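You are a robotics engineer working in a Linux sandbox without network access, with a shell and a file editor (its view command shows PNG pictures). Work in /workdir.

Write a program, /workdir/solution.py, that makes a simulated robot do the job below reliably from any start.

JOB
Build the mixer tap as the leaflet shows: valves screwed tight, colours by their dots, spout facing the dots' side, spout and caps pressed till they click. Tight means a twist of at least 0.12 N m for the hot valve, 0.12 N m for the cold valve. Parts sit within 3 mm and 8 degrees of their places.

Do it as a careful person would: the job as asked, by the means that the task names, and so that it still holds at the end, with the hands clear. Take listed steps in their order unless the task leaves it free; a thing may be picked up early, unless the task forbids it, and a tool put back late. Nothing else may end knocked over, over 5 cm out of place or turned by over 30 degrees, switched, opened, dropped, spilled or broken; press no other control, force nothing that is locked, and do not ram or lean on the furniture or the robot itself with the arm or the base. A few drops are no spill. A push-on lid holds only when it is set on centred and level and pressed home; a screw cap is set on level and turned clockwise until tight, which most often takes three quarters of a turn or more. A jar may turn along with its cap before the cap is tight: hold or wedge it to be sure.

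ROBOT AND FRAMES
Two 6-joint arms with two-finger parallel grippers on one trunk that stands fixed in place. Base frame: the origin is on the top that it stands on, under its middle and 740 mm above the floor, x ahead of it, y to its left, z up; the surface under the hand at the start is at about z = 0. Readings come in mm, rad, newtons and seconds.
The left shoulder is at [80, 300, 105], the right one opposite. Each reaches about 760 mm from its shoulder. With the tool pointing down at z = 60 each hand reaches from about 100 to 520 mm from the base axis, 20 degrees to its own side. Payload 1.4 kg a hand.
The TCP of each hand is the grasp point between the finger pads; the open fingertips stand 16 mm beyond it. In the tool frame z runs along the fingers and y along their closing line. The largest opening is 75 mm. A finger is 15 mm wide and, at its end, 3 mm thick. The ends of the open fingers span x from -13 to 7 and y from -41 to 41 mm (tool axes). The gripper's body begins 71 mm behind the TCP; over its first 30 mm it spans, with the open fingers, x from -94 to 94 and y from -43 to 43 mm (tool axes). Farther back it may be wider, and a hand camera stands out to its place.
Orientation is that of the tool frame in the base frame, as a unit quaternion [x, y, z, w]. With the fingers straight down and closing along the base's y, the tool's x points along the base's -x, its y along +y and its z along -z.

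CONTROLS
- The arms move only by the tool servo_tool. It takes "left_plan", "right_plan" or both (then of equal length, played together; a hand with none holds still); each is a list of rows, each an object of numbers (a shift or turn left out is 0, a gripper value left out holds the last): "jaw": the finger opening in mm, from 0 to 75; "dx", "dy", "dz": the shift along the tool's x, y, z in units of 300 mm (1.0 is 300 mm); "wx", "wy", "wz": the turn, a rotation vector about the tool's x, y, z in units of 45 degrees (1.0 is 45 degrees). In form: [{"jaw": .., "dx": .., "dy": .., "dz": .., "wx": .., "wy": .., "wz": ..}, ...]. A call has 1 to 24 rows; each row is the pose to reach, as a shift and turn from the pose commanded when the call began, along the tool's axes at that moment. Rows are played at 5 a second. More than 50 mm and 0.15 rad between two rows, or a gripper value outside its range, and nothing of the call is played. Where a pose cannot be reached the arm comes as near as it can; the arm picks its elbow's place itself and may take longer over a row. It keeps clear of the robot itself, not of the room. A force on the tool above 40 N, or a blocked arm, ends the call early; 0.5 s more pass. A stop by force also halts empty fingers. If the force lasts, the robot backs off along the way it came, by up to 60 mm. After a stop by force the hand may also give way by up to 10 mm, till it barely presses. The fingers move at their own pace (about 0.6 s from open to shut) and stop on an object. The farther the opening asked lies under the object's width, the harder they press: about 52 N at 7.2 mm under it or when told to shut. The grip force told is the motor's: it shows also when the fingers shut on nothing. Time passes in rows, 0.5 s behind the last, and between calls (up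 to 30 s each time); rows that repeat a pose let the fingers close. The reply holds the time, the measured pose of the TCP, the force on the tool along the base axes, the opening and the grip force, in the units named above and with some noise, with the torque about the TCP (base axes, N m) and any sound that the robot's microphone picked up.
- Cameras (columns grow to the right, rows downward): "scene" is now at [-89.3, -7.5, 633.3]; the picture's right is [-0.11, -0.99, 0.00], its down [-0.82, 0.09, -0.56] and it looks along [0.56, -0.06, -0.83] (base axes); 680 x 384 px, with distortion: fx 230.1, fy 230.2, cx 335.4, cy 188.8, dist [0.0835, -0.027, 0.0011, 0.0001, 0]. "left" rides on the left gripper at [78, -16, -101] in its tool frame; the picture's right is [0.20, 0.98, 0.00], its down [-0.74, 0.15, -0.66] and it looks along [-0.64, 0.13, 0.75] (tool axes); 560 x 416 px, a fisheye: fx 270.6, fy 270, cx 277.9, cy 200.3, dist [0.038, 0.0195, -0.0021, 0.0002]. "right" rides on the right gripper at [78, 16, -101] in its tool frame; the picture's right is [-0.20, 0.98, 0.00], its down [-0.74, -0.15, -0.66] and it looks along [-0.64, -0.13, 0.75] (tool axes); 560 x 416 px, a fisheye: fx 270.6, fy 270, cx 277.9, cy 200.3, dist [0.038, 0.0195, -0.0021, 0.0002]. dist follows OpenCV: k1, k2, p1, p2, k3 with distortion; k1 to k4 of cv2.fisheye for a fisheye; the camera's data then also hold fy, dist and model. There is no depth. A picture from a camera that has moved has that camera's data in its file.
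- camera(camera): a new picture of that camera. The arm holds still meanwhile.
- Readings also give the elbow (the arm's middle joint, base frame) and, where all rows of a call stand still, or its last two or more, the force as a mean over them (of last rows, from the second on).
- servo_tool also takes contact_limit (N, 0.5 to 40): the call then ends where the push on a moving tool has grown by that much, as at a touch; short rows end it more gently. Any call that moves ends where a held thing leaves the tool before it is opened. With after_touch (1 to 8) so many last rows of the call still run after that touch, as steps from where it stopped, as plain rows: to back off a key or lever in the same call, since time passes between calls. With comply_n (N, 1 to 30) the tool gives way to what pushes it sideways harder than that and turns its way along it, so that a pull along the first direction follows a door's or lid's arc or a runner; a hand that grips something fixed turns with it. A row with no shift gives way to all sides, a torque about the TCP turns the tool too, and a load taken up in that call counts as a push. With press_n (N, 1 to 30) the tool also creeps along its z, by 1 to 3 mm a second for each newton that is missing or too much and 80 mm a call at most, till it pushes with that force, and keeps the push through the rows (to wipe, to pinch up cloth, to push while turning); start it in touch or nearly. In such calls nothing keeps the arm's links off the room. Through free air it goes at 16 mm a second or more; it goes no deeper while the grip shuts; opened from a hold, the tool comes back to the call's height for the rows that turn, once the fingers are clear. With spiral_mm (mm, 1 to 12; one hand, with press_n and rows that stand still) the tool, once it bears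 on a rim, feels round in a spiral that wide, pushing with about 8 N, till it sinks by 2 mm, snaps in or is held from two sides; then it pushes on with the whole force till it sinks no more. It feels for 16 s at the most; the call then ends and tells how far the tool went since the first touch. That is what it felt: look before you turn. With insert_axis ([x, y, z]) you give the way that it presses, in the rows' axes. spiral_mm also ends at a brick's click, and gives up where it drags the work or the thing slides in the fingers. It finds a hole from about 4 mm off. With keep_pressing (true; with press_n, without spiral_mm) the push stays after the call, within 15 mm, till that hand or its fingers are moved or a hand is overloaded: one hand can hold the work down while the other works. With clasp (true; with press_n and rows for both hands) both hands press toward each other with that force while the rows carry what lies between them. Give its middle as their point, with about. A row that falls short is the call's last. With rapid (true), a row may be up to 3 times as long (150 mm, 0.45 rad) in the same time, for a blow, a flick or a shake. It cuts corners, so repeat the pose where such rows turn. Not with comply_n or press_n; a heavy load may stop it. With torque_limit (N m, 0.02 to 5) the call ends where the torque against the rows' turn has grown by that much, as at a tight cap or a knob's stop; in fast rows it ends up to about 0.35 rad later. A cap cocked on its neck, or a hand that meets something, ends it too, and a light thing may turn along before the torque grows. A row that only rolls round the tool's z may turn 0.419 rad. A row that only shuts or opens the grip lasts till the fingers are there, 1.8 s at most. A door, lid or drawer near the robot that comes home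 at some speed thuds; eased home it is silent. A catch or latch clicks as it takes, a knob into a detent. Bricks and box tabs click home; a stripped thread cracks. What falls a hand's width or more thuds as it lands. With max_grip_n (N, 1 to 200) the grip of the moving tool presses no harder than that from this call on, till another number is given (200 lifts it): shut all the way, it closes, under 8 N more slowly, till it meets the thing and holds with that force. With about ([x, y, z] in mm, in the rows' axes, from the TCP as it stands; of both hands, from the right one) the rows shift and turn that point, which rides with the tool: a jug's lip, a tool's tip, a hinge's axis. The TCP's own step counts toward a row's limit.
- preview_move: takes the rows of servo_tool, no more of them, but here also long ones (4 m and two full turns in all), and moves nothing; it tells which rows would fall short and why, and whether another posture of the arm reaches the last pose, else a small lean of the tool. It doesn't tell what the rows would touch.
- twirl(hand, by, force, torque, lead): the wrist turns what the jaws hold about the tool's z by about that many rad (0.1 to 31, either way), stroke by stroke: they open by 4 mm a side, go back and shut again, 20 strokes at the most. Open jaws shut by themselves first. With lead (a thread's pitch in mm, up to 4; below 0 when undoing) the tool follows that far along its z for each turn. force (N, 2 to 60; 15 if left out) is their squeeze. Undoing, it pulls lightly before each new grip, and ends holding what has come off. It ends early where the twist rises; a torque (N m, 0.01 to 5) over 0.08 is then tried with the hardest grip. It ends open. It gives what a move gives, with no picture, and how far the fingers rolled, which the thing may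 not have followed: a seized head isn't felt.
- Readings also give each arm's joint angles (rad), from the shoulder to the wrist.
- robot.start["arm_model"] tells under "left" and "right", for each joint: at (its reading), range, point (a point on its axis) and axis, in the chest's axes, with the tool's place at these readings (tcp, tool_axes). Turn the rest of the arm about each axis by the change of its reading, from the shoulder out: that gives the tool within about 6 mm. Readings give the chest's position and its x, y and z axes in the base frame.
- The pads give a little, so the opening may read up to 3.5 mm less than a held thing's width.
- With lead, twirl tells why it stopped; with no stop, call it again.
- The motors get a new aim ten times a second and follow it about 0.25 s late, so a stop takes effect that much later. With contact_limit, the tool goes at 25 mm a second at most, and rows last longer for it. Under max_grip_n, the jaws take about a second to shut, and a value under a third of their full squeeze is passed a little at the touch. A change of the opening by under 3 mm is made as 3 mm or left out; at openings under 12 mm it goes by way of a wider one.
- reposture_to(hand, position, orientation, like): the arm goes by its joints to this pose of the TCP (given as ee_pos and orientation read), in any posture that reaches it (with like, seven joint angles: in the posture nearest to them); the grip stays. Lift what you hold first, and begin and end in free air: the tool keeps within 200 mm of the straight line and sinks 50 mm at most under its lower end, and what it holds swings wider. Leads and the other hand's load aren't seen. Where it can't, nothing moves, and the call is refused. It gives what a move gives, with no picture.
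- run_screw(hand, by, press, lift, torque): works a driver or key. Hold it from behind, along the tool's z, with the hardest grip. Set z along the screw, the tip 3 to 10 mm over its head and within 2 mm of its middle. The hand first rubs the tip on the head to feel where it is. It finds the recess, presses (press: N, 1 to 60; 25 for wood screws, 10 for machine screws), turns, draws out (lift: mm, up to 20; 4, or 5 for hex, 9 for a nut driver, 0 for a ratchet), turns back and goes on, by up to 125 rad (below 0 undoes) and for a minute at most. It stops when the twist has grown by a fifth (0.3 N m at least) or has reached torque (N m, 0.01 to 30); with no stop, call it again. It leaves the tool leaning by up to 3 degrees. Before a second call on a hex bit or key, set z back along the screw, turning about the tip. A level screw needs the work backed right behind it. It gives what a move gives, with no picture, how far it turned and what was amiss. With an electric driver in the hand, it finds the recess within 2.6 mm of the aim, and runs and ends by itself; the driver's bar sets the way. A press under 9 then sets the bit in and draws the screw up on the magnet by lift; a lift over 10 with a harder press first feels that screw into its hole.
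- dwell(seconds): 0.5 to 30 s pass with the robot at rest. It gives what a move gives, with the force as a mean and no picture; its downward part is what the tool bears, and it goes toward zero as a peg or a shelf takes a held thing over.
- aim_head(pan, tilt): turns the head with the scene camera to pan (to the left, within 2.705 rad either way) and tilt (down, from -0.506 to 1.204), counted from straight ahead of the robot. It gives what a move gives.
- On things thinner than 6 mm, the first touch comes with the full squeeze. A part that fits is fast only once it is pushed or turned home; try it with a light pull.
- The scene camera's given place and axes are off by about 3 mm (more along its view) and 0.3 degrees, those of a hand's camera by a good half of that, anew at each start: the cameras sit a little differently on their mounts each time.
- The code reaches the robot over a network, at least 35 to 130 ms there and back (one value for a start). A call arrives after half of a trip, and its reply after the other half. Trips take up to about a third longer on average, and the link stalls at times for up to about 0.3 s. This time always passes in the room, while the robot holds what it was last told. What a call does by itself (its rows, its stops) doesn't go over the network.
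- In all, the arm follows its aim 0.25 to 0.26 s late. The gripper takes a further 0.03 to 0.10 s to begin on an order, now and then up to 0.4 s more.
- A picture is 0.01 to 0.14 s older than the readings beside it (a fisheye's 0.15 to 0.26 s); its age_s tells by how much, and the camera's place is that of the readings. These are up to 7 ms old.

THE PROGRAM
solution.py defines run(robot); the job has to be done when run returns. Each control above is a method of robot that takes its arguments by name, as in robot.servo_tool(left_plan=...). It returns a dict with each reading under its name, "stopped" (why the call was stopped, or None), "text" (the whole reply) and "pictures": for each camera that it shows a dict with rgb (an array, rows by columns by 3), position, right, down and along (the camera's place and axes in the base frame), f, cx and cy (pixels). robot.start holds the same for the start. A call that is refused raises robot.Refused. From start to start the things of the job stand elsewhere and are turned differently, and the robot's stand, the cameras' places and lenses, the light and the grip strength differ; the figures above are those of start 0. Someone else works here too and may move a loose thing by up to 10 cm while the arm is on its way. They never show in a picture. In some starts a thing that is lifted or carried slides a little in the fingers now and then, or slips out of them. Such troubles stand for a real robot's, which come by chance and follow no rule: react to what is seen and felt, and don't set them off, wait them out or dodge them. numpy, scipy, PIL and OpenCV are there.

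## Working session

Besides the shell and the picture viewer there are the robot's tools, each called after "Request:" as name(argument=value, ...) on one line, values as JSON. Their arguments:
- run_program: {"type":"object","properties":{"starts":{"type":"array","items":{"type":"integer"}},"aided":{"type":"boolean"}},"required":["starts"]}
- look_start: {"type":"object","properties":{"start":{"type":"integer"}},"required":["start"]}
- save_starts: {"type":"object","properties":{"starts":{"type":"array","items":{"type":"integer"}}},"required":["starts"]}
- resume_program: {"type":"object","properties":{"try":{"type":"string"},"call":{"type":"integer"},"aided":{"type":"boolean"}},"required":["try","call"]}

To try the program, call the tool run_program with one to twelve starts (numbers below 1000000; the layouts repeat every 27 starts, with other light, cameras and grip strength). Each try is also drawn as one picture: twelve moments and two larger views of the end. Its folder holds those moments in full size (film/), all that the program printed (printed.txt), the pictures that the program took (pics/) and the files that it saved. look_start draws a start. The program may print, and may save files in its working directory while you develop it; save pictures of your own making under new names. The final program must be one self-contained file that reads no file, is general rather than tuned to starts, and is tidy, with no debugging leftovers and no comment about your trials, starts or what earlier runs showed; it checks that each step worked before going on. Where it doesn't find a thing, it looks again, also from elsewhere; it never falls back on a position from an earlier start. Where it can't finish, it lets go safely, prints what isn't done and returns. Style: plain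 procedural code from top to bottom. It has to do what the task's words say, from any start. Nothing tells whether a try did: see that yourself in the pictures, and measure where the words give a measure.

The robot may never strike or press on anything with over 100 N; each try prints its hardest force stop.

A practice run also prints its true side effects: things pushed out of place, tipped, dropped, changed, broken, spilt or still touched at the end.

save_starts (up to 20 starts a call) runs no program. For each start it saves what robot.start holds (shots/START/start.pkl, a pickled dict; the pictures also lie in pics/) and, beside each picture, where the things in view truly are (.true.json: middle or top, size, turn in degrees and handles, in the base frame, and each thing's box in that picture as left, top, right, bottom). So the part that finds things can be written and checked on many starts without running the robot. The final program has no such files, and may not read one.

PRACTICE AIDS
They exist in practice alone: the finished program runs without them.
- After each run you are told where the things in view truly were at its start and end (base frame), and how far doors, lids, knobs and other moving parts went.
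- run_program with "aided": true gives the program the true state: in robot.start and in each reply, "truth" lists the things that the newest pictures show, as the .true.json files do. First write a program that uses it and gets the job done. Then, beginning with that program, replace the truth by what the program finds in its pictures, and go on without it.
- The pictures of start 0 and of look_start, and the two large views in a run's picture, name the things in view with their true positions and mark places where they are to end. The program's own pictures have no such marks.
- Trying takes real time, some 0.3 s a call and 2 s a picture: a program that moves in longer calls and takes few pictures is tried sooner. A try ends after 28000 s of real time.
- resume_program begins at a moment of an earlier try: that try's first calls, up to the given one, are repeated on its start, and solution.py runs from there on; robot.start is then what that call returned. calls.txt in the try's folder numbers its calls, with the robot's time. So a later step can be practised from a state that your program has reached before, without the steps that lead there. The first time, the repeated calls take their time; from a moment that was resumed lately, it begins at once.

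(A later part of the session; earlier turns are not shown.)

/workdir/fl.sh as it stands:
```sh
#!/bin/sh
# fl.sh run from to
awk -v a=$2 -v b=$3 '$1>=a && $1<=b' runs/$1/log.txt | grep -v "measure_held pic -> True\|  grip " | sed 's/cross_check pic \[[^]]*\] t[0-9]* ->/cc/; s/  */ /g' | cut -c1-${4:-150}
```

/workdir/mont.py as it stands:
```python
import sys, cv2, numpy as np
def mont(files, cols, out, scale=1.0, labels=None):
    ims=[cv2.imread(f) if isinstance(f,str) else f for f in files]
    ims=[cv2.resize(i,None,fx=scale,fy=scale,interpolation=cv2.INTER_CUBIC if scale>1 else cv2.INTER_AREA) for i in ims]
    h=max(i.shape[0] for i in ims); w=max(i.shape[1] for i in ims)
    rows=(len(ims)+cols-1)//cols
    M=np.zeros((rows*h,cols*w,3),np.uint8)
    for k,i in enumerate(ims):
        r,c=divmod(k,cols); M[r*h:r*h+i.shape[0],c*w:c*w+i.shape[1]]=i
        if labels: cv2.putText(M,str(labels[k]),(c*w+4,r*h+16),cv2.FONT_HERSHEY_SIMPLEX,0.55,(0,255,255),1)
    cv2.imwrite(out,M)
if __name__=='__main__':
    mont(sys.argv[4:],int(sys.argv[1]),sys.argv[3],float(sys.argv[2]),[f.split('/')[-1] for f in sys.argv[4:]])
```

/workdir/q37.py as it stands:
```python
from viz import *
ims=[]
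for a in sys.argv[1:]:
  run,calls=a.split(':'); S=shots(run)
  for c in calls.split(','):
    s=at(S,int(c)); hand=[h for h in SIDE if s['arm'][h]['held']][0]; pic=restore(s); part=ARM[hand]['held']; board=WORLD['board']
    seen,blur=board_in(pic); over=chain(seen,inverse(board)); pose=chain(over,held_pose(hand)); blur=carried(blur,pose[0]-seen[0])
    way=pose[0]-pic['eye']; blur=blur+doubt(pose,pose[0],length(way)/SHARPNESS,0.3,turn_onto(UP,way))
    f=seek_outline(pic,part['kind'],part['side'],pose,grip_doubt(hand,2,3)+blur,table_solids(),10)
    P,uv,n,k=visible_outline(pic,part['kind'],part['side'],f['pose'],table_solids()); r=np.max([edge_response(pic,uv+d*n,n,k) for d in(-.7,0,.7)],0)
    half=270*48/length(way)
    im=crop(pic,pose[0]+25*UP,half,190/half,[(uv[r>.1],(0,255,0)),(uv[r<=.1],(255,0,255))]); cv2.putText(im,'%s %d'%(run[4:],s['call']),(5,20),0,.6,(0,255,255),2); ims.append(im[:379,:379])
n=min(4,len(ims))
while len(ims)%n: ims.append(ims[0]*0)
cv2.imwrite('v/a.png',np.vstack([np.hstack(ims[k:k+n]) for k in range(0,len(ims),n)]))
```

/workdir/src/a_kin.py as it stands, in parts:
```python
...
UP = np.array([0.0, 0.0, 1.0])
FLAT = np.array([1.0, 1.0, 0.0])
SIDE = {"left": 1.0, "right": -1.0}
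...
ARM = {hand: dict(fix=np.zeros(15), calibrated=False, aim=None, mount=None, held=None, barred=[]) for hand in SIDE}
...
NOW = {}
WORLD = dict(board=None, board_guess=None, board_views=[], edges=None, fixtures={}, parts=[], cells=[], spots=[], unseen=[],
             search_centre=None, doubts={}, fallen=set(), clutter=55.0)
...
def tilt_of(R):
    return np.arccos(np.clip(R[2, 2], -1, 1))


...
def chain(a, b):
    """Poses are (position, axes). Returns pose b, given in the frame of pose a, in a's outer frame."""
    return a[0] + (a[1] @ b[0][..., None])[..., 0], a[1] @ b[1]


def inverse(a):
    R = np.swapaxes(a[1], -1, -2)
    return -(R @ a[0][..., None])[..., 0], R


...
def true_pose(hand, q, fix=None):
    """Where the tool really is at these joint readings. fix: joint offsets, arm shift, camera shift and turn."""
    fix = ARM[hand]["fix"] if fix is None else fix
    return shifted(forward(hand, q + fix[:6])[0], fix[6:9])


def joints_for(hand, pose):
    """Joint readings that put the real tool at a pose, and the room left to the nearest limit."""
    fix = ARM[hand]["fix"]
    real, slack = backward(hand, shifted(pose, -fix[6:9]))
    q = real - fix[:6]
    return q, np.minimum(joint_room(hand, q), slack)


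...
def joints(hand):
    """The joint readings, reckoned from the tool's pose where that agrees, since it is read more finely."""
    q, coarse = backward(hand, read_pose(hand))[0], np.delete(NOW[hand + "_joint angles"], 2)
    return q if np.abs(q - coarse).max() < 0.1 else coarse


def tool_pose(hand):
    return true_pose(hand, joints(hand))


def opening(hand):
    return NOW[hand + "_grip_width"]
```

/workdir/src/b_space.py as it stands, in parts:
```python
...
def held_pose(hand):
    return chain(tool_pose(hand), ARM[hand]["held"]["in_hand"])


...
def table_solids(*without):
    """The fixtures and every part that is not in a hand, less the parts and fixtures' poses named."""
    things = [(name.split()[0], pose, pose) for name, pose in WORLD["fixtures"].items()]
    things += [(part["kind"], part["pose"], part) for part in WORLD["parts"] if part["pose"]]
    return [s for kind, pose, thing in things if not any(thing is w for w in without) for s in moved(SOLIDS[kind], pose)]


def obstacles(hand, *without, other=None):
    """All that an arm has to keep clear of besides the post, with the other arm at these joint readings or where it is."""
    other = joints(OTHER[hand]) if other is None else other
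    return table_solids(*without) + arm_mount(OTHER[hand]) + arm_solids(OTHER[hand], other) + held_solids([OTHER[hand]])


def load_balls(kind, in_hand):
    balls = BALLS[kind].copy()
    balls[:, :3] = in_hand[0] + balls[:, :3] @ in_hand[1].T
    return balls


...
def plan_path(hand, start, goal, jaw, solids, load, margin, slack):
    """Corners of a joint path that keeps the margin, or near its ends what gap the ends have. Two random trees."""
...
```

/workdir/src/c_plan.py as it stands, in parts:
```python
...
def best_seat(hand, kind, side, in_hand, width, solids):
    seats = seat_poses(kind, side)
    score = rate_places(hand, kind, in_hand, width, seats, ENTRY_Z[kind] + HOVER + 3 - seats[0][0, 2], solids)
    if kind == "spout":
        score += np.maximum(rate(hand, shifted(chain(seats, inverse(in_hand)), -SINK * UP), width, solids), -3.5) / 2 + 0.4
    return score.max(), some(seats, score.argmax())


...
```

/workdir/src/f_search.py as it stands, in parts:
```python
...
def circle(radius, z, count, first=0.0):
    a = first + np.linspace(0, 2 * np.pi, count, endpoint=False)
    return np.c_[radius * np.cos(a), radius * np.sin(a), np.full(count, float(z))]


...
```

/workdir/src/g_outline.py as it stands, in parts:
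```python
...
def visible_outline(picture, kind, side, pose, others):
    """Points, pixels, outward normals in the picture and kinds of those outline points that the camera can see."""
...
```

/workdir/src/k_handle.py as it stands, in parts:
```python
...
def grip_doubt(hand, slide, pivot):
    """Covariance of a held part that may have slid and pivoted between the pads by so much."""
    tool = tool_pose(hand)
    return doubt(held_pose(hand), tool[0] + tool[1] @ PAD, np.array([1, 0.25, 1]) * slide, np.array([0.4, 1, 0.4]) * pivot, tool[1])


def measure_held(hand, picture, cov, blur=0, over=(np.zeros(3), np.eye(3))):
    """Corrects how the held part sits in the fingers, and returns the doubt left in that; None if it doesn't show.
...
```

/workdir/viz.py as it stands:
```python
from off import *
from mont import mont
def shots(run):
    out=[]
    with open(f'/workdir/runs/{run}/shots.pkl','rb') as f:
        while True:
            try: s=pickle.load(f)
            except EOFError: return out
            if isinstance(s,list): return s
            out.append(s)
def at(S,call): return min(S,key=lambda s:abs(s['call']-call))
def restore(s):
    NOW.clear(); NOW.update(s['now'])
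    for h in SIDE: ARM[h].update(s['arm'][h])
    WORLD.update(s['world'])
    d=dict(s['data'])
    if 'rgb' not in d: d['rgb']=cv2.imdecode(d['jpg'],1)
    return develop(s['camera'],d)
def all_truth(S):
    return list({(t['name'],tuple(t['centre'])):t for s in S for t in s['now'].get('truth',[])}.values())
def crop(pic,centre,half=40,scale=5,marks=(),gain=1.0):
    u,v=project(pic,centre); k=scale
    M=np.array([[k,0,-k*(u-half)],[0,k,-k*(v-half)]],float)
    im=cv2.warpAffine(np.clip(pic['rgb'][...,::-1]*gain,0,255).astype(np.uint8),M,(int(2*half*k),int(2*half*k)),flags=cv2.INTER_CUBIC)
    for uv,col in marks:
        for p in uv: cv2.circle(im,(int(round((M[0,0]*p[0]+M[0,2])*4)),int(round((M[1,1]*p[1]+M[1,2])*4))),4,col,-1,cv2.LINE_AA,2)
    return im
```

Request:
run_program(starts=[4,11,24,43,0,1,2,6,8,10,12,13], aided=true)

```text
start 4: the program ran to its end; ended at 1572 s after 745 calls; force stops 0; side effects: none; picture: runs/052_start4/film.png
truly, at the start (base frame, mm): valve cover middle [361.0, 182.0, 13.0], turned 154.0 degrees; cross handle middle [356.0, -150.0, 9.0], turned -159.0 degrees; valve cover middle [275.0, 101.0, 13.0], turned -24.0 degrees; cross handle middle [246.0, -141.0, 9.0], turned 80.0 degrees; hot valve middle [456.0, -136.0, 11.0], turned 100.0 degrees; index cap middle [57.0, 65.0, 6.0], turned 126.0 degrees; cold valve middle [613.0, -135.0, 11.0], turned 7.0 degrees; index cap middle [530.0, 2.0, 6.0], turned 30.0 degrees; spout middle [160.0, -107.0, 88.0], turned 180.0 degrees; tap leaflet middle [420.0, -340.0, 133.0], turned -174.0 degrees
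truly, at the end (base frame, mm): valve cover middle [435.0, 0.0, 75.0], turned 125.0 degrees; cross handle middle [435.0, 0.0, 97.0], turned 180.0 degrees; valve cover middle [285.0, 0.0, 75.0], turned 49.0 degrees; cross handle middle [285.0, 0.0, 97.0], turned 87.0 degrees; index cap middle [435.0, 0.0, 113.0], turned -116.0 degrees; index cap middle [285.0, 0.0, 113.0], turned 31.0 degrees; spout middle [361.0, 43.0, 123.0], turned 179.0 degrees
The tap is built.

start 11: the program ran to its end; ended at 1238 s after 672 calls; force stops 0; side effects: none; picture: runs/052_start11/film.png
truly, at the start (base frame, mm): cross handle middle [430.0, 116.0, 9.0], turned -147.0 degrees; valve cover middle [72.0, 74.0, 13.0], turned 128.0 degrees; cross handle middle [241.0, 278.0, 9.0], turned -71.0 degrees; hot valve middle [474.0, 202.0, 11.0], turned -123.0 degrees; index cap middle [135.0, 19.0, 6.0], turned 19.0 degrees; cold valve middle [442.0, 314.0, 11.0], turned 67.0 degrees; index cap middle [473.0, 489.0, 6.0], turned 103.0 degrees; spout middle [260.0, -33.0, 88.0], turned -135.0 degrees; tap leaflet middle [596.0, 46.0, 133.0], turned -139.0 degrees
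truly, at the end (base frame, mm): valve cover middle [272.0, 131.0, 75.0], turned -142.0 degrees; cross handle middle [379.0, 237.0, 98.0], turned -132.0 degrees; valve cover middle [378.0, 237.0, 75.0], turned 112.0 degrees; cross handle middle [272.0, 130.0, 97.0], turned -45.0 degrees; index cap middle [272.0, 131.0, 113.0], turned 43.0 degrees; spout middle [295.0, 214.0, 123.0], turned -135.0 degrees
The tap is built.

start 24: the program ran to its end; ended at 1908 s after 740 calls; force stops 0; side effects: mixer spout is still touched; picture: runs/052_start24/film.png
truly, at the start (base frame, mm): valve cover middle [192.0, 381.0, 13.0], turned 164.0 degrees; cross handle middle [255.0, 542.0, 9.0], turned 3.0 degrees; valve cover middle [126.0, -73.0, 13.0], turned -8.0 degrees; cross handle middle [331.0, 141.0, 9.0], turned 31.0 degrees; hot valve middle [423.0, 371.0, 11.0], turned 29.0 degrees; index cap middle [-66.0, 85.0, 6.0], turned -144.0 degrees; cold valve middle [354.0, 463.0, 11.0], turned 0.0 degrees; index cap middle [444.0, 448.0, 6.0], turned -147.0 degrees; spout middle [189.0, 37.0, 88.0], turned -135.0 degrees; tap leaflet middle [446.0, 2.0, 133.0], turned -139.0 degrees
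truly, at the end (base frame, mm): valve cover middle [202.0, 202.0, 75.0], turned 87.0 degrees; cross handle middle [202.0, 202.0, 98.0], turned -137.0 degrees; valve cover middle [308.0, 308.0, 75.0], turned 21.0 degrees; cross handle middle [308.0, 308.0, 97.0], turned 44.0 degrees; hot valve middle [308.0, 308.0, 77.0], turned 104.0 degrees; index cap middle [308.0, 308.0, 113.0], turned -77.0 degrees; index cap middle [202.0, 202.0, 113.0], turned 138.0 degrees; spout middle [357.0, 161.0, 28.0], turned -5.0 degrees; tap leaflet middle [443.0, 5.0, 133.0], turned -140.0 degrees
Not done: the spout

start 43: the program ran to its end; ended at 1672 s after 897 calls; force stops 2, the hardest at 42 N; side effects: none; picture: runs/052_start43/film.png
truly, at the start (base frame, mm): valve cover middle [304.0, 135.0, 13.0], turned 114.0 degrees; cross handle middle [195.0, -82.0, 9.0], turned 60.0 degrees; valve cover middle [452.0, -170.0, 13.0], turned -93.0 degrees; cross handle middle [537.0, -182.0, 9.0], turned 174.0 degrees; hot valve middle [234.0, -4.0, 11.0], turned 163.0 degrees; index cap middle [730.0, -6.0, 6.0], turned 115.0 degrees; cold valve middle [177.0, 44.0, 11.0], turned 161.0 degrees; index cap middle [89.0, -43.0, 6.0], turned 135.0 degrees; spout middle [640.0, 107.0, 88.0], turned 0.0 degrees; tap leaflet middle [487.0, 354.0, 133.0], turned 1.0 degrees
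truly, at the end (base frame, mm): valve cover middle [365.0, 1.0, 75.0], turned 170.0 degrees; cross handle middle [365.0, 0.0, 97.0], turned -1.0 degrees; valve cover middle [515.0, 0.0, 75.0], turned -95.0 degrees; cross handle middle [515.0, 0.0, 97.0], turned -179.0 degrees; index cap middle [365.0, 0.0, 113.0], turned 130.0 degrees; index cap middle [515.0, 0.0, 113.0], turned 17.0 degrees; spout middle [440.0, -43.0, 123.0], turned 0.0 degrees
The tap is built.

start 0: the program ran to its end; ended at 5421 s after 1717 calls; force stops 0; side effects: none; picture: runs/052_start0/film.png
truly, at the start (base frame, mm): valve cover middle [269.0, 278.0, 13.0], turned -43.0 degrees; cross handle middle [773.0, 263.0, 9.0], turned 146.0 degrees; valve cover middle [363.0, 332.0, 13.0], turned 164.0 degrees; cross handle middle [153.0, 114.0, 9.0], turned 32.0 degrees; hot valve middle [514.0, 249.0, 11.0], turned -153.0 degrees; index cap middle [148.0, -147.0, 6.0], turned 49.0 degrees; cold valve middle [562.0, 321.0, 11.0], turned -90.0 degrees; index cap middle [496.0, 410.0, 6.0], turned -43.0 degrees; spout middle [295.0, -69.0, 88.0], turned -135.0 degrees; tap leaflet middle [565.0, 35.0, 133.0], turned -139.0 degrees
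truly, at the end (base frame, mm): valve cover middle [413.0, 201.0, 75.0], turned -148.0 degrees; cross handle middle [308.0, 96.0, 97.0], turned 132.0 degrees; valve cover middle [308.0, 95.0, 75.0], turned 59.0 degrees; cross handle middle [414.0, 201.0, 97.0], turned 135.0 degrees; index cap middle [414.0, 202.0, 113.0], turned 94.0 degrees; index cap middle [308.0, 95.0, 113.0], turned -177.0 degrees
Not done: the spout

start 1: the program ran to its end; ended at 1657 s after 932 calls; force stops 1, the hardest at 45 N; side effects: none; picture: runs/052_start1/film.png
truly, at the start (base frame, mm): valve cover middle [399.0, 325.0, 13.0], turned -24.0 degrees; cross handle middle [599.0, 221.0, 9.0], turned -46.0 degrees; valve cover middle [303.0, -82.0, 13.0], turned -9.0 degrees; cross handle middle [175.0, 197.0, 9.0], turned -112.0 degrees; hot valve middle [396.0, 221.0, 11.0], turned -8.0 degrees; index cap middle [-62.0, -72.0, 6.0], turned 146.0 degrees; cold valve middle [477.0, 367.0, 11.0], turned -41.0 degrees; index cap middle [525.0, 437.0, 6.0], turned -129.0 degrees; spout middle [189.0, -104.0, 88.0], turned -135.0 degrees; tap leaflet middle [565.0, -37.0, 133.0], turned -131.0 degrees
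truly, at the end (base frame, mm): valve cover middle [202.0, 60.0, 75.0], turned -54.0 degrees; cross handle middle [308.0, 166.0, 97.0], turned -43.0 degrees; valve cover middle [308.0, 167.0, 75.0], turned 6.0 degrees; cross handle middle [201.0, 60.0, 97.0], turned -46.0 degrees; index cap middle [308.0, 166.0, 113.0], turned 145.0 degrees; index cap middle [202.0, 60.0, 113.0], turned -173.0 degrees; spout middle [224.0, 143.0, 123.0], turned -134.0 degrees
The tap is built.

start 2: the program ran to its end; ended at 1538 s after 862 calls; force stops 0; side effects: none; picture: runs/052_start2/film.png
truly, at the start (base frame, mm): valve cover middle [204.0, 343.0, 13.0], turned -14.0 degrees; cross handle middle [621.0, 505.0, 9.0], turned -169.0 degrees; valve cover middle [393.0, 363.0, 13.0], turned 147.0 degrees; cross handle middle [152.0, -65.0, 9.0], turned -36.0 degrees; hot valve middle [491.0, 320.0, 11.0], turned -56.0 degrees; index cap middle [153.0, 24.0, 6.0], turned 124.0 degrees; cold valve middle [648.0, 328.0, 11.0], turned 115.0 degrees; index cap middle [429.0, 450.0, 6.0], turned -3.0 degrees; spout middle [260.0, -33.0, 88.0], turned -135.0 degrees; tap leaflet middle [604.0, 28.0, 133.0], turned -137.0 degrees
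truly, at the end (base frame, mm): valve cover middle [378.0, 237.0, 75.0], turned -135.0 degrees; cross handle middle [272.0, 131.0, 98.0], turned 135.0 degrees; valve cover middle [273.0, 131.0, 75.0], turned -140.0 degrees; cross handle middle [378.0, 237.0, 97.0], turned 42.0 degrees; index cap middle [378.0, 237.0, 113.0], turned -146.0 degrees; index cap middle [272.0, 131.0, 113.0], turned -64.0 degrees; spout middle [295.0, 214.0, 123.0], turned -134.0 degrees
The tap is built.

start 6: the program ran to its end; ended at 1392 s after 766 calls; force stops 0; side effects: none; picture: runs/052_start6/film.png
truly, at the start (base frame, mm): valve cover middle [462.0, 328.0, 13.0], turned 50.0 degrees; cross handle middle [324.0, 293.0, 9.0], turned -82.0 degrees; valve cover middle [177.0, -111.0, 13.0], turned -169.0 degrees; cross handle middle [226.0, 253.0, 9.0], turned 128.0 degrees; hot valve middle [550.0, 157.0, 11.0], turned -77.0 degrees; index cap middle [182.0, 71.0, 6.0], turned 111.0 degrees; cold valve middle [726.0, 131.0, 11.0], turned -134.0 degrees; index cap middle [447.0, 420.0, 6.0], turned -136.0 degrees; spout middle [295.0, -69.0, 88.0], turned -135.0 degrees; tap leaflet middle [567.0, -113.0, 133.0], turned -135.0 degrees
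truly, at the end (base frame, mm): valve cover middle [307.0, 96.0, 75.0], turned -71.0 degrees; cross handle middle [414.0, 202.0, 97.0], turned -42.0 degrees; valve cover middle [414.0, 202.0, 75.0], turned -49.0 degrees; cross handle middle [307.0, 96.0, 97.0], turned 48.0 degrees; index cap middle [414.0, 202.0, 113.0], turned -143.0 degrees; index cap middle [308.0, 95.0, 113.0], turned -105.0 degrees; spout middle [330.0, 179.0, 123.0], turned -135.0 degrees
The tap is built.

start 8: the program ran to its end; ended at 1541 s after 763 calls; force stops 1, the hardest at 46 N; side effects: none; picture: runs/052_start8/film.png
truly, at the start (base frame, mm): valve cover middle [191.0, -62.0, 13.0], turned 42.0 degrees; cross handle middle [114.0, -18.0, 9.0], turned -150.0 degrees; valve cover middle [745.0, -275.0, 13.0], turned 113.0 degrees; cross handle middle [336.0, -363.0, 9.0], turned -33.0 degrees; hot valve middle [354.0, -89.0, 11.0], turned 66.0 degrees; index cap middle [534.0, -511.0, 6.0], turned 28.0 degrees; cold valve middle [297.0, -28.0, 42.0], turned 100.0 degrees; index cap middle [139.0, -81.0, 6.0], turned 37.0 degrees; spout middle [599.0, -306.0, 88.0], turned -45.0 degrees; tap leaflet middle [593.0, -11.0, 133.0], turned -45.0 degrees
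truly, at the end (base frame, mm): valve cover middle [328.0, -187.0, 75.0], turned 71.0 degrees; cross handle middle [329.0, -188.0, 97.0], turned 136.0 degrees; valve cover middle [435.0, -294.0, 75.0], turned 173.0 degrees; cross handle middle [435.0, -294.0, 97.0], turned -44.0 degrees; index cap middle [329.0, -187.0, 113.0], turned 72.0 degrees; index cap middle [435.0, -293.0, 113.0], turned 66.0 degrees; spout middle [352.0, -271.0, 123.0], turned -45.0 degrees
The tap is built.

start 10: the program ran to its end; ended at 1805 s after 919 calls; force stops 0; side effects: none; picture: runs/052_start10/film.png
truly, at the start (base frame, mm): valve cover middle [271.0, -46.0, 13.0], turned 115.0 degrees; cross handle middle [306.0, 478.0, 9.0], turned 170.0 degrees; valve cover middle [84.0, 156.0, 13.0], turned 10.0 degrees; cross handle middle [149.0, -245.0, 9.0], turned -10.0 degrees; hot valve middle [547.0, 181.0, 11.0], turned 0.0 degrees; index cap middle [70.0, 82.0, 6.0], turned -102.0 degrees; cold valve middle [600.0, 258.0, 11.0], turned -146.0 degrees; index cap middle [410.0, 305.0, 6.0], turned -18.0 degrees; spout middle [189.0, -104.0, 88.0], turned -135.0 degrees; tap leaflet middle [507.0, -113.0, 133.0], turned -136.0 degrees
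truly, at the end (base frame, mm): valve cover middle [307.0, 166.0, 75.0], turned 86.0 degrees; cross handle middle [307.0, 166.0, 97.0], turned 44.0 degrees; valve cover middle [202.0, 60.0, 75.0], turned 25.0 degrees; cross handle middle [202.0, 60.0, 97.0], turned 134.0 degrees; index cap middle [308.0, 166.0, 113.0], turned -155.0 degrees; index cap middle [202.0, 60.0, 113.0], turned -63.0 degrees; spout middle [225.0, 144.0, 123.0], turned -135.0 degrees
The tap is built.

start 12: the program ran to its end; ended at 1412 s after 725 calls; force stops 0; side effects: none; picture: runs/052_start12/film.png
truly, at the start (base frame, mm): valve cover middle [289.0, -366.0, 13.0], turned 125.0 degrees; cross handle middle [249.0, -294.0, 9.0], turned 70.0 degrees; valve cover middle [675.0, -396.0, 13.0], turned -9.0 degrees; cross handle middle [585.0, -509.0, 9.0], turned -111.0 degrees; hot valve middle [323.0, -76.0, 11.0], turned -158.0 degrees; index cap middle [551.0, -689.0, 6.0], turned 60.0 degrees; cold valve middle [402.0, -39.0, 11.0], turned -78.0 degrees; index cap middle [232.0, 134.0, 6.0], turned -170.0 degrees; spout middle [599.0, -306.0, 88.0], turned -45.0 degrees; tap leaflet middle [548.0, 49.0, 133.0], turned -39.0 degrees
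truly, at the end (base frame, mm): valve cover middle [329.0, -187.0, 75.0], turned 172.0 degrees; cross handle middle [329.0, -188.0, 97.0], turned 45.0 degrees; valve cover middle [435.0, -294.0, 75.0], turned 17.0 degrees; cross handle middle [435.0, -293.0, 97.0], turned -45.0 degrees; index cap middle [329.0, -187.0, 113.0], turned 180.0 degrees; index cap middle [435.0, -293.0, 113.0], turned -172.0 degrees; spout middle [352.0, -271.0, 123.0], turned -45.0 degrees
The tap is built.

start 13: the program ran to its end; ended at 1856 s after 868 calls; force stops 0; side effects: none; picture: runs/052_start13/film.png
truly, at the start (base frame, mm): valve cover middle [691.0, 413.0, 13.0], turned -28.0 degrees; cross handle middle [724.0, 238.0, 9.0], turned 35.0 degrees; valve cover middle [222.0, 173.0, 13.0], turned 108.0 degrees; cross handle middle [171.0, 1.0, 9.0], turned 117.0 degrees; hot valve middle [427.0, 291.0, 11.0], turned -158.0 degrees; index cap middle [93.0, -140.0, 6.0], turned -1.0 degrees; cold valve middle [521.0, 347.0, 11.0], turned -52.0 degrees; index cap middle [604.0, 419.0, 6.0], turned -99.0 degrees; spout middle [260.0, -104.0, 88.0], turned -135.0 degrees; tap leaflet middle [569.0, -19.0, 133.0], turned -143.0 degrees
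truly, at the end (base frame, mm): valve cover middle [378.0, 167.0, 75.0], turned -132.0 degrees; cross handle middle [272.0, 60.0, 97.0], turned 44.0 degrees; valve cover middle [272.0, 61.0, 75.0], turned 54.0 degrees; cross handle middle [379.0, 166.0, 97.0], turned 132.0 degrees; index cap middle [378.0, 166.0, 113.0], turned 14.0 degrees; index cap middle [272.0, 60.0, 113.0], turned 135.0 degrees; spout middle [295.0, 143.0, 123.0], turned -134.0 degrees
The tap is built.
```

```bash
cd /workdir; python3 summ.py 052_start24 052_start0 | cut -c1-2500; n=$(grep "mount spout" runs/052_start24/log.txt | head -1 | awk '{print $1}'); ./fl.sh 052_start24 $n 2000 170 | grep -v " push at" | head -70
```

```text
052_start0 o10 calls 1717 cpu 1179 | 88:va-ho L~ h? h? o L z0.01 | 178:va-co L held@190 z0.44 | 267:co-ho L z-0.7 | 315:co-co L z-0.6 | 363:ha-ho L w z-0.3/1 | 410:ha-co L drag@410 refit!413 o L drag@415 p4 p4 p4 p4 p4 p4 o L pick_up!443 o L drag@445 p4 p4 p4 p4 p4 p4 p4 o L w z-0.7/-0 | 509:ca-ho L held@519 w snap F22 z-3.2 | 564:sq-ha o z0.07/7 o z-0.1/4 take_again@568 o z-0.0/3 | 581:ca-co L w snap F0 z-1.5 | 616:sq-ha o z0.06/-3 | 618:sp-No R STOP@634(the held thing left th) thud, thud feed!634 o28 x o NOPLAN x o18 x o8 x o40 x o6 NOPLAN o3 x2 o25 x o10 x o4 NOPLAN o42 x o7 NOPLAN o22 x o9 x o26 x o11 NOPLAN x2 o21 NOPLAN o19 x o10 x o22 FAILED
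052_start24 o8 calls 740 cpu 7070 | 84:va-ho L~ o L w z0.07 | 203:va-co L~ o L z0.44 | 308:co-ho L z-0.5 | 358:co-co L z-0.5 | 410:ha-ho L w z-0.1/-2 | 456:ha-co L w z-0.7/-1 | 503:ca-ho L c? w snap F17 z-2.0 | 556:sq-ha o z-0.0/-1 | 558:ca-co L w snap F0 z-0.8 | 598:sq-ha o z0.09/-3 | 600:sp-No R STOP@616(the held thing left th) feed!616 o6 NOPLAN o NOPLAN o NOPLAN o NOPLAN o NOPLAN o NOPLAN o NOPLAN o NOPLAN o NOPLAN o NOPLAN o NOPLAN o NOPLAN o NOPLAN o NOPLAN o NOPLAN o NOPLAN o NOPLAN o NOPLAN o NOPLAN o2 NOPLAN o NOPLAN o NOPLAN o R~ put_down!710 put_down!711 put_down!712 put_down!713 put_down!714 put_down!715 put_down!716 x89 put_down!717 x273 FAILED
 600 look_at [203.4 202.5 121.5] 130 210 -> pic 
 600 off_seat pic handle [203.4 202.5 88.5] t0 [0.40, 0.40, 0.60] 0.50 [-0.7 -0.5 -0.3 -0.2 0. 0.2 0.3 0.5 0.7] -> [0.09, -0.060, 0.3] 
 600 square_up -> True 
 600 parts [' spout [221.5 6.7 7. ] t0']
 600 mount spout None
 600 plan_for [ spout [221.5 6.7 7. ] t0] None -> [ spout [221.5 6.7 7. ] t0, plan right w18 j44 s-1.0 tool [221.6 -0.8 92.9] lean 59] 
 600 pick_up spout [221.5 6.7 7. ] t0 plan right w18 j44 s-1.0 tool [221.6 -0.8 92.9] lean 59
 605 refit pic spout [221. 6.8 7. ] t0 -> True 
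 611 lower right [219.7 2.7 92.4] t121 6 [-0. -0.9 0.5] 8 -> True at [221.1 2.8 92.2] F [-0.6 -1.4 -0.7] w 43.9
 615 measure_held -> True shift [2.3 2.5 0.2] turn [-1.5 0. 0.8]
 615 pick_up -> True 
 615 put_in_place right None False
 615 feed right [ 0. 0. 43.] t0
 616 STOP stopped in row 5 (right hand): the held thing left the tool; the commanded pose is now the measured one 
 616 feed -> False 
 617 put_in_place -> None 
 622 look_at [267. 96.4 0. ] 240 330 -> pic 
 625 look_at [231. 61.7 0. ] 240 330 -> pic 
 628 look_at [232.2 132.4 0. ] 240 330 -> pic 
 630 look_at [196.3 97.6 0. ] 240 330 -> pic 
 632 look_at [265.7 25.7 0. ] 240 330 -> pic 
 634 look_at [268.2 167.1 0. ] 240 330 -> pic 
 634 plan_for [ spout [458.2 162.7 13.2] t93] None -> [None, None] 
 634 inspect spout [458.2 162.7 13.2] t93
 637 look_at [371.2 157.1 8.4] 150 240 spout [458.2 162.7 13.2] t93 -> pic 
 637 inspect -> None 
 637 plan_for [ spout [457.6 165. 13.4] t93] None -> [None, None] 
 637 inspect spout [457.6 165. 13.4] t93
 640 look_at [370.5 159.4 9.6] 150 240 spout [457.6 165. 13.4] t93 -> pic 
 640 inspect -> None 
 640 plan_for [ spout [453.7 162.3 17.2] t93] None -> [None, None] 
 640 inspect spout [453.7 162.3 17.2] t93
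 642 look_at [366.6 157.7 12.5] 150 240 spout [453.7 162.3 17.2] t93 -> pic 
 642 inspect -> None 
 642 plan_for [ spout [455.2 162.3 16.4] t93] None -> [None, None] 
 642 inspect spout [455.2 162.3 16.4] t93
 644 look_at [368.1 157.8 11.9] 150 240 spout [455.2 162.3 16.4] t93 -> pic 
 644 inspect -> None 
 644 plan_for [ spout [453.9 162.1 20.4] t94] None -> [None, None] 
 644 inspect spout [453.9 162.1 20.4] t94
 647 look_at [367. 156.8 12.8] 150 240 spout [453.9 162.1 20.4] t94 -> pic 
 647 inspect -> None 
 647 plan_for [ spout [455. 164.4 16.4] t93] None -> [None, None] 
 647 inspect spout [455. 164.4 16.4] t93
 650 look_at [368. 159.1 11.5] 150 240 spout [455. 164.4 16.4] t93 -> pic 
 650 inspect -> None 
 650 plan_for [ spout [453.4 162.4 21.1] t95] None -> [None, None] 
 650 inspect spout [453.4 162.4 21.1] t95
 652 look_at [366.5 157.8 13.9] 150 240 spout [453.4 162.4 21.1] t95 -> pic 
 652 inspect -> None 
 652 plan_for [ spout [454.1 163.5 17.3] t93] None -> [None, None] 
 652 inspect spout [454.1 163.5 17.3] t93
 655 look_at [367.1 158.5 12.4] 150 240 spout [454.1 163.5 17.3] t93 -> pic 
 655 inspect -> None 
 655 plan_for [ spout [453.9 164.5 15.9] t93] None -> [None, None] 
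 655 inspect spout [453.9 164.5 15.9] t93
 657 look_at [366.8 159.3 11.4] 150 240 spout [453.9 164.5 15.9] t93 -> pic 
 657 inspect -> None 
 657 plan_for [ spout [453.1 162.9 14.1] t93] None -> [None, None] 
 657 inspect spout [453.1 162.9 14.1] t93
 660 look_at [366.1 157.5 10.3] 150 240 spout [453.1 162.9 14.1] t93 -> pic 
 660 inspect -> None 
 660 plan_for [ spout [454.4 160.8 16.3] t93] None -> [None, None] 
 660 inspect spout [454.4 160.8 16.3] t93
 663 look_at [367.3 156.4 12.1] 150 240 spout [454.4 160.8 16.3] t93 -> pic 
 663 inspect -> None 
 663 plan_for [ spout [454.6 165. 12.8] t93] None -> [None, None] 
 663 inspect spout [454.6 165. 12.8] t93
 665 look_at [367.6 158.7 9.3] 150 240 spout [454.6 165. 12.8] t93 -> pic 
 665 inspect -> None 
```

View /workdir/runs/052_start24/film.png

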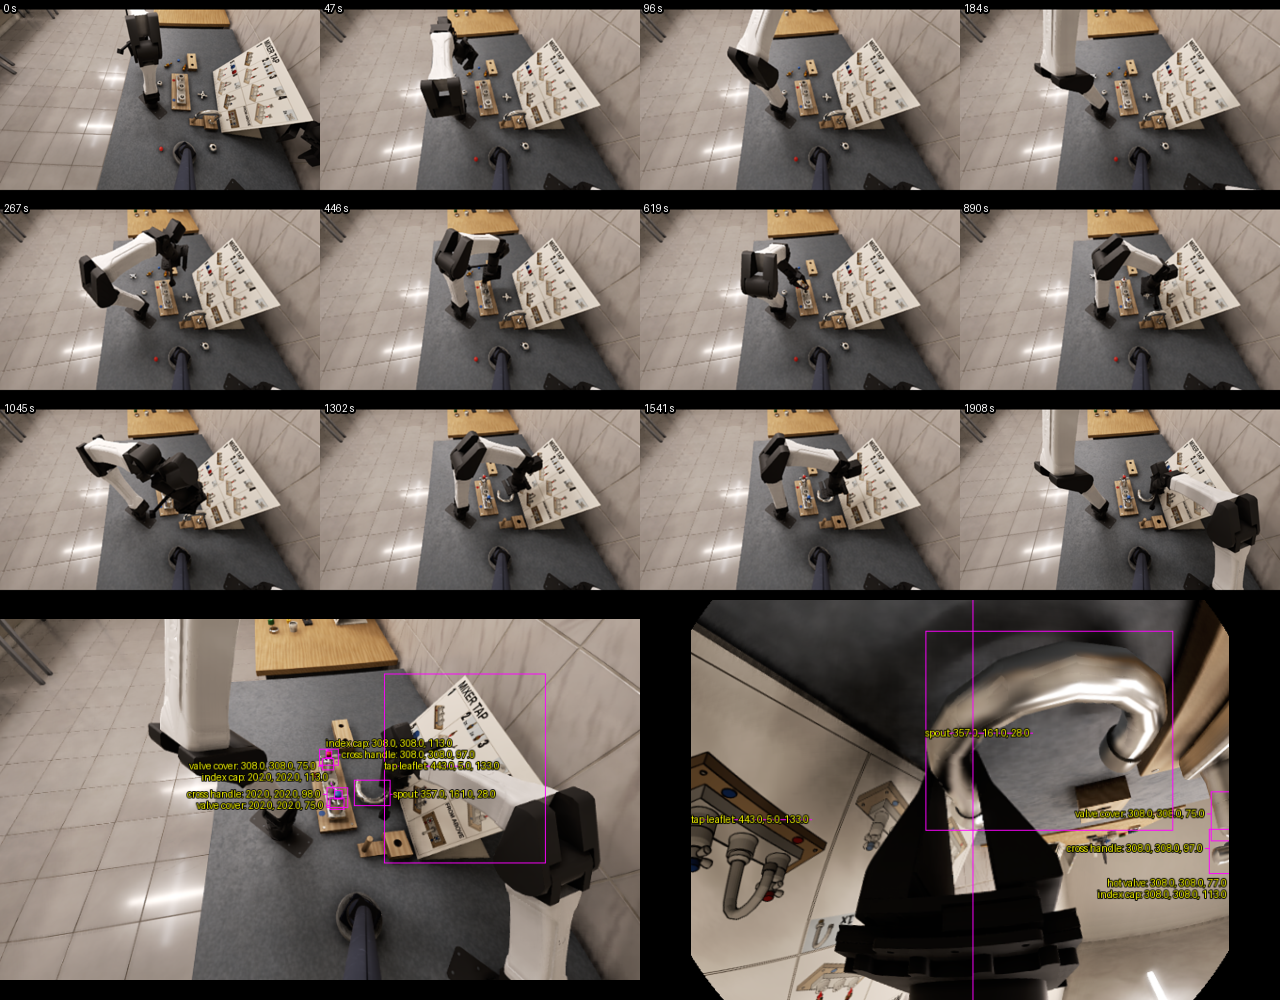

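```bash
cd /workdir; ./fl.sh 052_start0 618 700 170 | grep -v " push at" | head -24; grep "plan_for \[ spout" runs/052_start0/log.txt | cut -c1-120; ./fl.sh 052_start24 695 716 170 | head -30; cat > t4.py <<'E'
from viz import *
for run in ('052_start0','052_start24'):
    S=shots(run); last=None
    for s in S:
        for t in s['now'].get('truth',[]):
            if t['name']=='spout' and s['call']>600 and t['centre']!=last: print(run,s['call'],t['centre'],t['yaw'],t['tilt']); last=t['centre']
E
python3 t4.py
```

```text
 618 look_at [309.8 95.5 121.5] 130 210 -> pic 
 618 off_seat pic handle [309.8 95.5 88.5] t0 [0.40, 0.40, 0.60] 0.50 [-0.7 -0.5 -0.3 -0.2 0. 0.2 0.3 0.5 0.7] -> [0.06, -0.057, 0.3] 
 618 square_up -> True 
 618 parts [' spout [ 326.4 -102.8 7. ] t0']
 618 mount spout None
 618 plan_for [ spout [ 326.4 -102.8 7. ] t0] None -> [ spout [ 326.4 -102.8 7. ] t0, plan right w18 j44 s-0.8 tool [ 328.3 -110.1 72.9] lean 59] 
 618 pick_up spout [ 326.4 -102.8 7. ] t0 plan right w18 j44 s-0.8 tool [ 328.3 -110.1 72.9] lean 59
 623 refit pic spout [ 326.2 -102.6 7. ] t0 -> True 
 629 lower right [ 325.6 -110.2 72.8] t120 6 [ 0.2 -0.8 0.5] 8 -> True at [ 326. -110.4 73. ] F [ 2.4 -1. -0.5] w 44.0
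 633 measure_held -> True shift [ 3.8 2.3 -0.6] turn [-1.9 1.6 0.3]
 633 pick_up -> True 
 633 put_in_place right None False
 633 feed right [ 0. 0. 43.] t0
 634 STOP stopped in row 17 (right hand): the held thing left the tool; the commanded pose is now the measured one 
 634 SOUND heard: thud, thud
 634 feed -> False 
 635 put_in_place -> None 
 638 look_at [ 366.2 -289.2 0. ] 240 330 -> pic 
 641 look_at [ 366.2 -359.9 0. ] 240 330 -> pic 
 644 look_at [ 295.5 -289.2 0. ] 240 330 -> pic 
 647 look_at [ 330.9 -395.3 0. ] 240 330 -> pic 
 649 look_at [ 366.2 -147.8 0. ] 240 330 -> pic 
 652 look_at [ 472.3 -183.2 0. ] 240 330 -> pic 
 654 look_at [ 437. -147.8 0. ] 240 330 -> pic 
 618   plan_for [ spout [ 326.4 -102.8    7. ] t0] None -> [ spout [ 326.4 -102.8    7. ] t0, plan right w18 j44 s-0.8 t
 718   plan_for [ spout [724.6 -77.8   4.6] t92] None -> [None, None] 
 967   plan_for [ spout [  36.2 -438.8   49.1] t104] None -> [None, None] 
1118   plan_for [ spout [605.7 225.2  60.7] t80] None -> [None, None] 
1248   plan_for [ spout [458.6 134.5  90.5] t96] None -> [None, None] 
1481   plan_for [ spout [725.8 -75.1   4.5] t92] None -> [None, None] 
1540   plan_for [ spout [522.8 182.1  89.6] t96] None -> [None, None] 
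 698 refit pic spout [452.6 163. 16.7] t93 -> True 
 706 lower right [368.8 121.8 14.5] t147 6 [-0.5 -0.2 0.8] 8 -> True at [368.7 121.8 13.5] F [1. 3.3 0.5] w 44.4
 710 measure_held -> True shift [-1.6 -0. -0.7] turn [ 0.2 0.7 -0. ]
 710 pick_up -> True 
 710 put_down right [-126.7 114.4 16.9] t93
 710 put_down -> False 
 711 put_down right [-148.8 119.8 16.9] t93
 711 put_down -> False 
 712 put_down right [-171.6 119.3 16.9] t93
 712 put_down -> False 
 713 put_down right [-193.5 113. 16.9] t93
 713 put_down -> False 
 714 put_down right [-213. 101.2 16.9] t93
 714 put_down -> False 
 715 put_down right [-228.7 84.8 16.9] t93
 715 put_down -> False 
 716 put_down right [-106.8 103.4 16.9] t93
 716 put_down -> False 
 716 look_at [195. 26.9 0. ] 240 330 -> None 
 716 look_at [161.5 133.6 0. ] 240 330 -> None 
 716 look_at [304.2 201.8 0. ] 240 330 -> None 
 716 look_at [228.5 -79.7 0. ] 240 330 -> None 
 716 look_at [164. 275. 0.] 240 330 -> None 
 716 look_at [53.6 29.4 0. ] 240 330 -> None 
 716 look_at [376.1 271.3 0. ] 240 330 -> None 
 716 look_at [ 87.1 -77.3 0. ] 240 330 -> None 
 716 look_at [ 57.3 241.5 0. ] 240 330 -> None 
 716 look_at [235.9 344.5 0. ] 240 330 -> None 
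 716 look_at [480.3 163.4 0. ] 240 330 -> None 
 716 look_at [ 298. -151.7 0. ] 240 330 -> None 
052_start0 601 [295.0, -69.0, 88.0] -135.0 0
052_start0 633 [294.0, -69.0, 101.0] -135.0 0
052_start0 638 [630.0, -73.0, 15.0] 34.0 92
052_start24 605 [189.0, 37.0, 88.0] -135.0 0
052_start24 615 [186.0, 33.0, 113.0] -133.0 2
052_start24 622 [359.0, 164.0, 13.0] 16.0 93
052_start24 710 [356.0, 162.0, 26.0] 1.0 92
```

View /workdir/runs/052_start0/film.png

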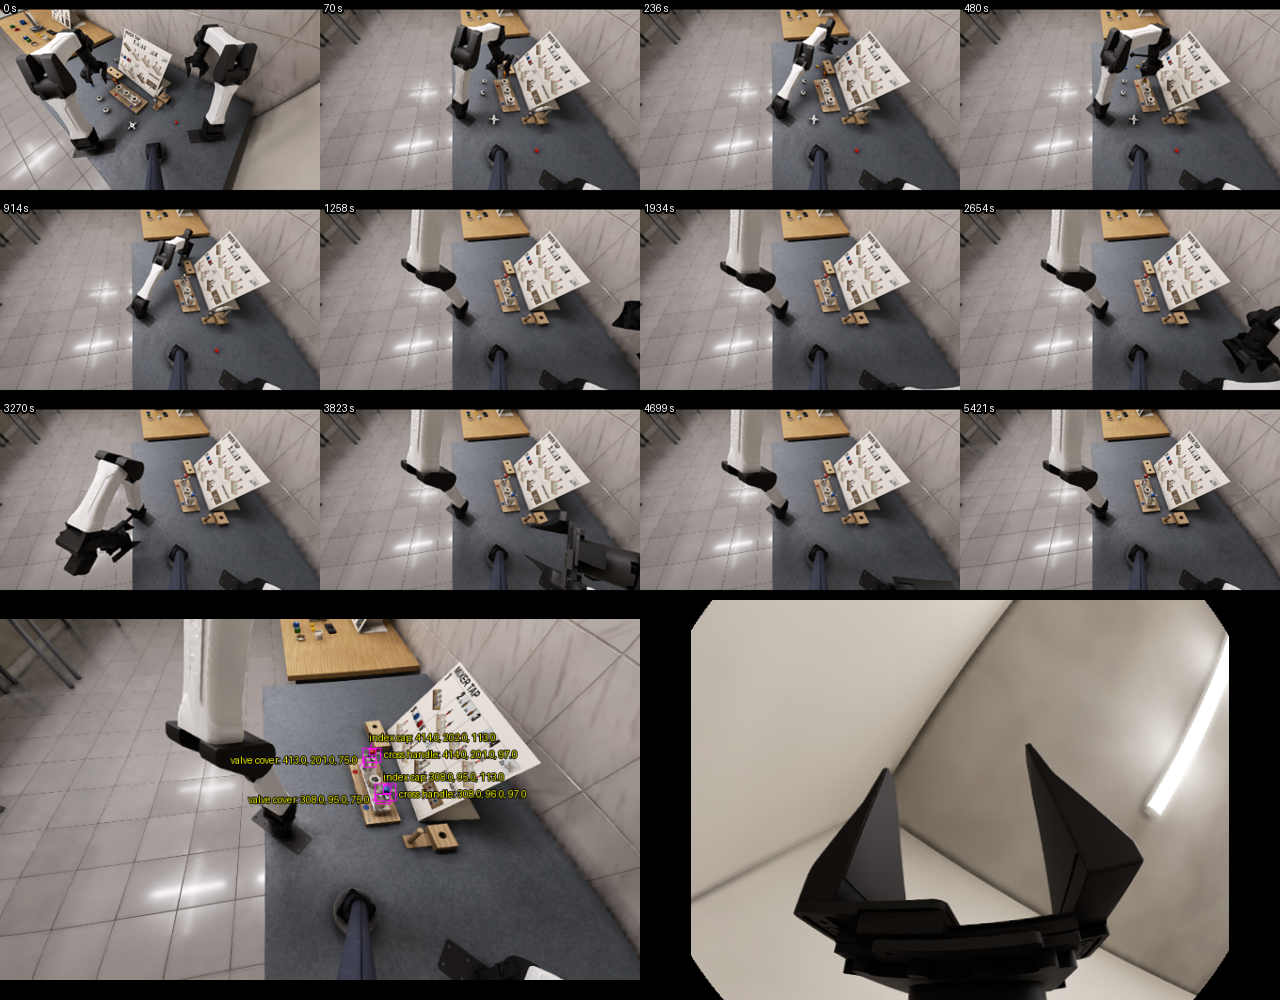

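```bash
cd /workdir; cat > t4.py <<'E'
from viz import *
for d in sorted(glob.glob('runs/05[12]*')):
    run=d[5:]; S=shots(run); prev=None
    for s in S:
        h=s['camera']
        if h in SIDE and s['arm'][h]['held'] and s['arm'][h]['held']['kind']=='spout' and s['tag'].endswith('pick_up'):
            pic=restore(s); T=[t for t in NOW.get('truth',[]) if t['name']=='spout']; p=held_pose(h)
            print(run,s['call'],h,'foot',p[0].round(1),'true z',T and (T[0]['centre'][2]-81,T[0]['tilt']),'F',NOW[h+'_ft_force'],'w',opening(h),'grip',NOW[h+'_finger_force'],'tcp z %.0f lean %.0f'%(tool_pose(h)[0][2],180-np.degrees(tilt_of(tool_pose(h)[1]))))
E
python3 t4.py; sed -n '630,636p' runs/052_start0/calls.txt
```

```text
051_start23 723 right foot [399.3 111.4  28.6] true z (30.0, 1) F [-0.7, 0.9, -2.6] w 18.5 grip 50.7 tcp z 113 lean 74
051_start24 600 right foot [218.9   3.1  34. ] true z (31.0, 1) F [-0.3, 1.0, -3.9] w 18.4 grip 55.2 tcp z 100 lean 59
051_start25 667 right foot [ 290.  -134.9   32.1] true z (34.0, 0) F [-0.6, 0.1, -2.3] w 18.2 grip 57.1 tcp z 98 lean 59
051_start26 772 right foot [ 253.1 -102.    32.6] true z (33.0, 1) F [-0.1, 0.5, -2.9] w 18.2 grip 52.7 tcp z 99 lean 59
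051_start27 1094 right foot [ 322.8 -100.5   33.6] true z (33.0, 1) F [1.1, -1.1, -1.9] w 18.2 grip 52.2 tcp z 100 lean 59
051_start3 753 right foot [219.6 -67.2  30.7] true z (33.0, 1) F [-0.3, -0.5, -2.7] w 18.3 grip 60.1 tcp z 97 lean 58
051_start35 365 right foot [ 631.  -276.    32.5] true z (32.0, 1) F [0.1, -0.1, -1.3] w 18.2 grip 56.9 tcp z 117 lean 74
051_start37 713 right foot [ 217.3 -138.8   32.3] true z (33.0, 1) F [0.4, -0.3, -3.3] w 18.4 grip 58.7 tcp z 98 lean 59
051_start43 807 left foot [639.3 153.9  27.9] true z (28.0, 1) F [1.1, -0.1, -2.5] w 18.2 grip 58.1 tcp z 94 lean 59
051_start46 731 right foot [400.4  56.2  29.2] true z (32.0, 1) F [0.5, 0.5, -2.4] w 18.0 grip 57.7 tcp z 113 lean 74
052_start0 633 right foot [ 325.8 -103.1   35.8] true z (20.0, 0) F [0.5, -0.1, -3.7] w 18.3 grip 52.0 tcp z 102 lean 60
052_start1 786 right foot [ 219.  -140.8   33.5] true z (35.0, 1) F [0.2, 0.3, -2.5] w 18.2 grip 51.1 tcp z 100 lean 59
052_start10 800 right foot [ 220.4 -138.5   34.3] true z (34.0, 1) F [0.0, -0.5, -3.2] w 18.2 grip 59.2 tcp z 100 lean 59
052_start11 616 right foot [289.1 -66.1  32.5] true z (33.0, 0) F [0.9, 0.1, -3.1] w 18.2 grip 55.7 tcp z 99 lean 59
052_start12 655 right foot [ 630.1 -273.2   32.6] true z (31.0, 1) F [-0.6, 0.1, -1.5] w 18.2 grip 60.1 tcp z 117 lean 74
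052_start13 813 right foot [ 290.4 -139.4   33.7] true z (33.0, 1) F [0.0, 0.2, -2.3] w 18.3 grip 50.3 tcp z 100 lean 59
052_start2 784 right foot [290.  -62.9  32.3] true z (32.0, 1) F [0.2, -0.7, -3.1] w 18.4 grip 55.5 tcp z 98 lean 59
052_start24 615 right foot [219.6   5.4  33.1] true z (32.0, 2) F [-0.1, 0.3, -3.0] w 18.6 grip 55.0 tcp z 119 lean 59
052_start24 710 right foot [447.6 161.2  24.4] true z (-55.0, 92) F [-0.6, 0.3, -3.3] w 18.2 grip 54.8 tcp z 28 lean 32
052_start4 698 right foot [ 159.5 -154.7   34.4] true z (33.0, 1) F [0.7, 0.7, -2.0] w 18.4 grip 56.4 tcp z 122 lean 45
052_start43 762 left foot [638.1 154.4  29.1] true z (28.0, 1) F [1.8, -0.2, -2.7] w 18.2 grip 57.8 tcp z 95 lean 59
052_start6 662 right foot [ 325.9 -103.1   33.6] true z (33.0, 1) F [-0.2, -0.2, -1.5] w 18.6 grip 57.1 tcp z 120 lean 59
052_start8 377 right foot [ 631.  -275.1   31.2] true z (30.0, 1) F [1.6, 0.0, -2.8] w 18.1 grip 57.4 tcp z 115 lean 74
630 1248.4 s servo_tool
631 1250.6 s servo_tool
632 1251.8 s servo_tool
633 1251.9 s camera
634 1258.3 s servo_tool
635 1259.5 s servo_tool
636 1265.6 s servo_tool
```

```bash
cd /workdir; cat > t5.py <<'E'
from viz import *
for run,c0,c1 in (('052_start0',633,638),('052_start24',615,622)):
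    S=shots(run); print(run,'centre',at(S,c1)['world']['search_centre'])
    s=at(S,c0); pic=restore(s); h='right'; part=ARM[h]['held']; measure_held(h,pic,grip_doubt(h,2,3))
    sc,seat=best_seat(h,'spout',None,part['in_hand'],part['width'],obstacles(h))
    goal=chain((seat[0]*FLAT+71*UP,seat[1]),inverse(part['in_hand'])); q=joints_for(h,goal)[0]
    print(' start',tool_pose(h)[0],'goal',goal[0],'leaflet',WORLD['fixtures']['leaflet'][0])
    for k in range(3):
        path=plan_path(h,joints(h),q,18,obstacles(h),load_balls('spout',part['in_hand']),36,0.02)
        print('  path',path and [true_pose(h,x)[0].round().tolist() for x in path])
E
python3 t5.py; python3 q37.py 052_start0:633 052_start24:615 052_start1:786; python3 - <<'E'
import sys; sys.path.insert(0,'/workdir')
from viz import *
ims=[]
for run,c in (('052_start0',633),('052_start1',786)):
    s=at(shots(run),c); pic=restore(s); h='right'; part=ARM[h]['held']; measure_held(h,pic,grip_doubt(h,2,3))
    P,uv,n,k=visible_outline(pic,'spout',None,held_pose(h),table_solids()); im=np.ascontiguousarray(pic['rgb'][...,::-1].clip(0,255).astype(np.uint8))
    for p in uv: cv2.circle(im,tuple(int(round(x)) for x in p),1,(0,255,0),-1)
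    ims.append(im)
cv2.imwrite('/workdir/v/a.png',np.hstack(ims))
E
```

```text
052_start0 centre [ 367.85 -308.4     0.  ]
 start [ 327.34 -110.32  101.72] goal [365.09 142.13 139.74] leaflet [572.  39.   0.]
  path [[327.0, -110.0, 102.0], [341.0, -92.0, 158.0], [282.0, -32.0, 209.0], [254.0, 46.0, 360.0], [365.0, 142.0, 140.0]]
  path [[327.0, -110.0, 102.0], [273.0, -73.0, 367.0], [345.0, 68.0, 375.0], [365.0, 142.0, 140.0]]
  path [[327.0, -110.0, 102.0], [330.0, -103.0, 127.0], [265.0, 37.0, 286.0], [365.0, 142.0, 140.0]]
052_start24 centre [238.05  94.89   0.  ]
 start [219.37  -0.03 119.2 ] goal [256.35 249.19 159.04] leaflet [447.   3.   0.]
  path [[219.0, -0.0, 119.0], [245.0, 34.0, 150.0], [270.0, 123.0, 178.0], [274.0, 184.0, 181.0], [256.0, 249.0, 159.0]]
  path [[219.0, -0.0, 119.0], [226.0, 41.0, 151.0], [248.0, 124.0, 190.0], [251.0, 235.0, 219.0], [256.0, 249.0, 159.0]]
  path [[219.0, -0.0, 119.0], [246.0, 24.0, 161.0], [273.0, 197.0, 185.0], [256.0, 249.0, 159.0]]
```

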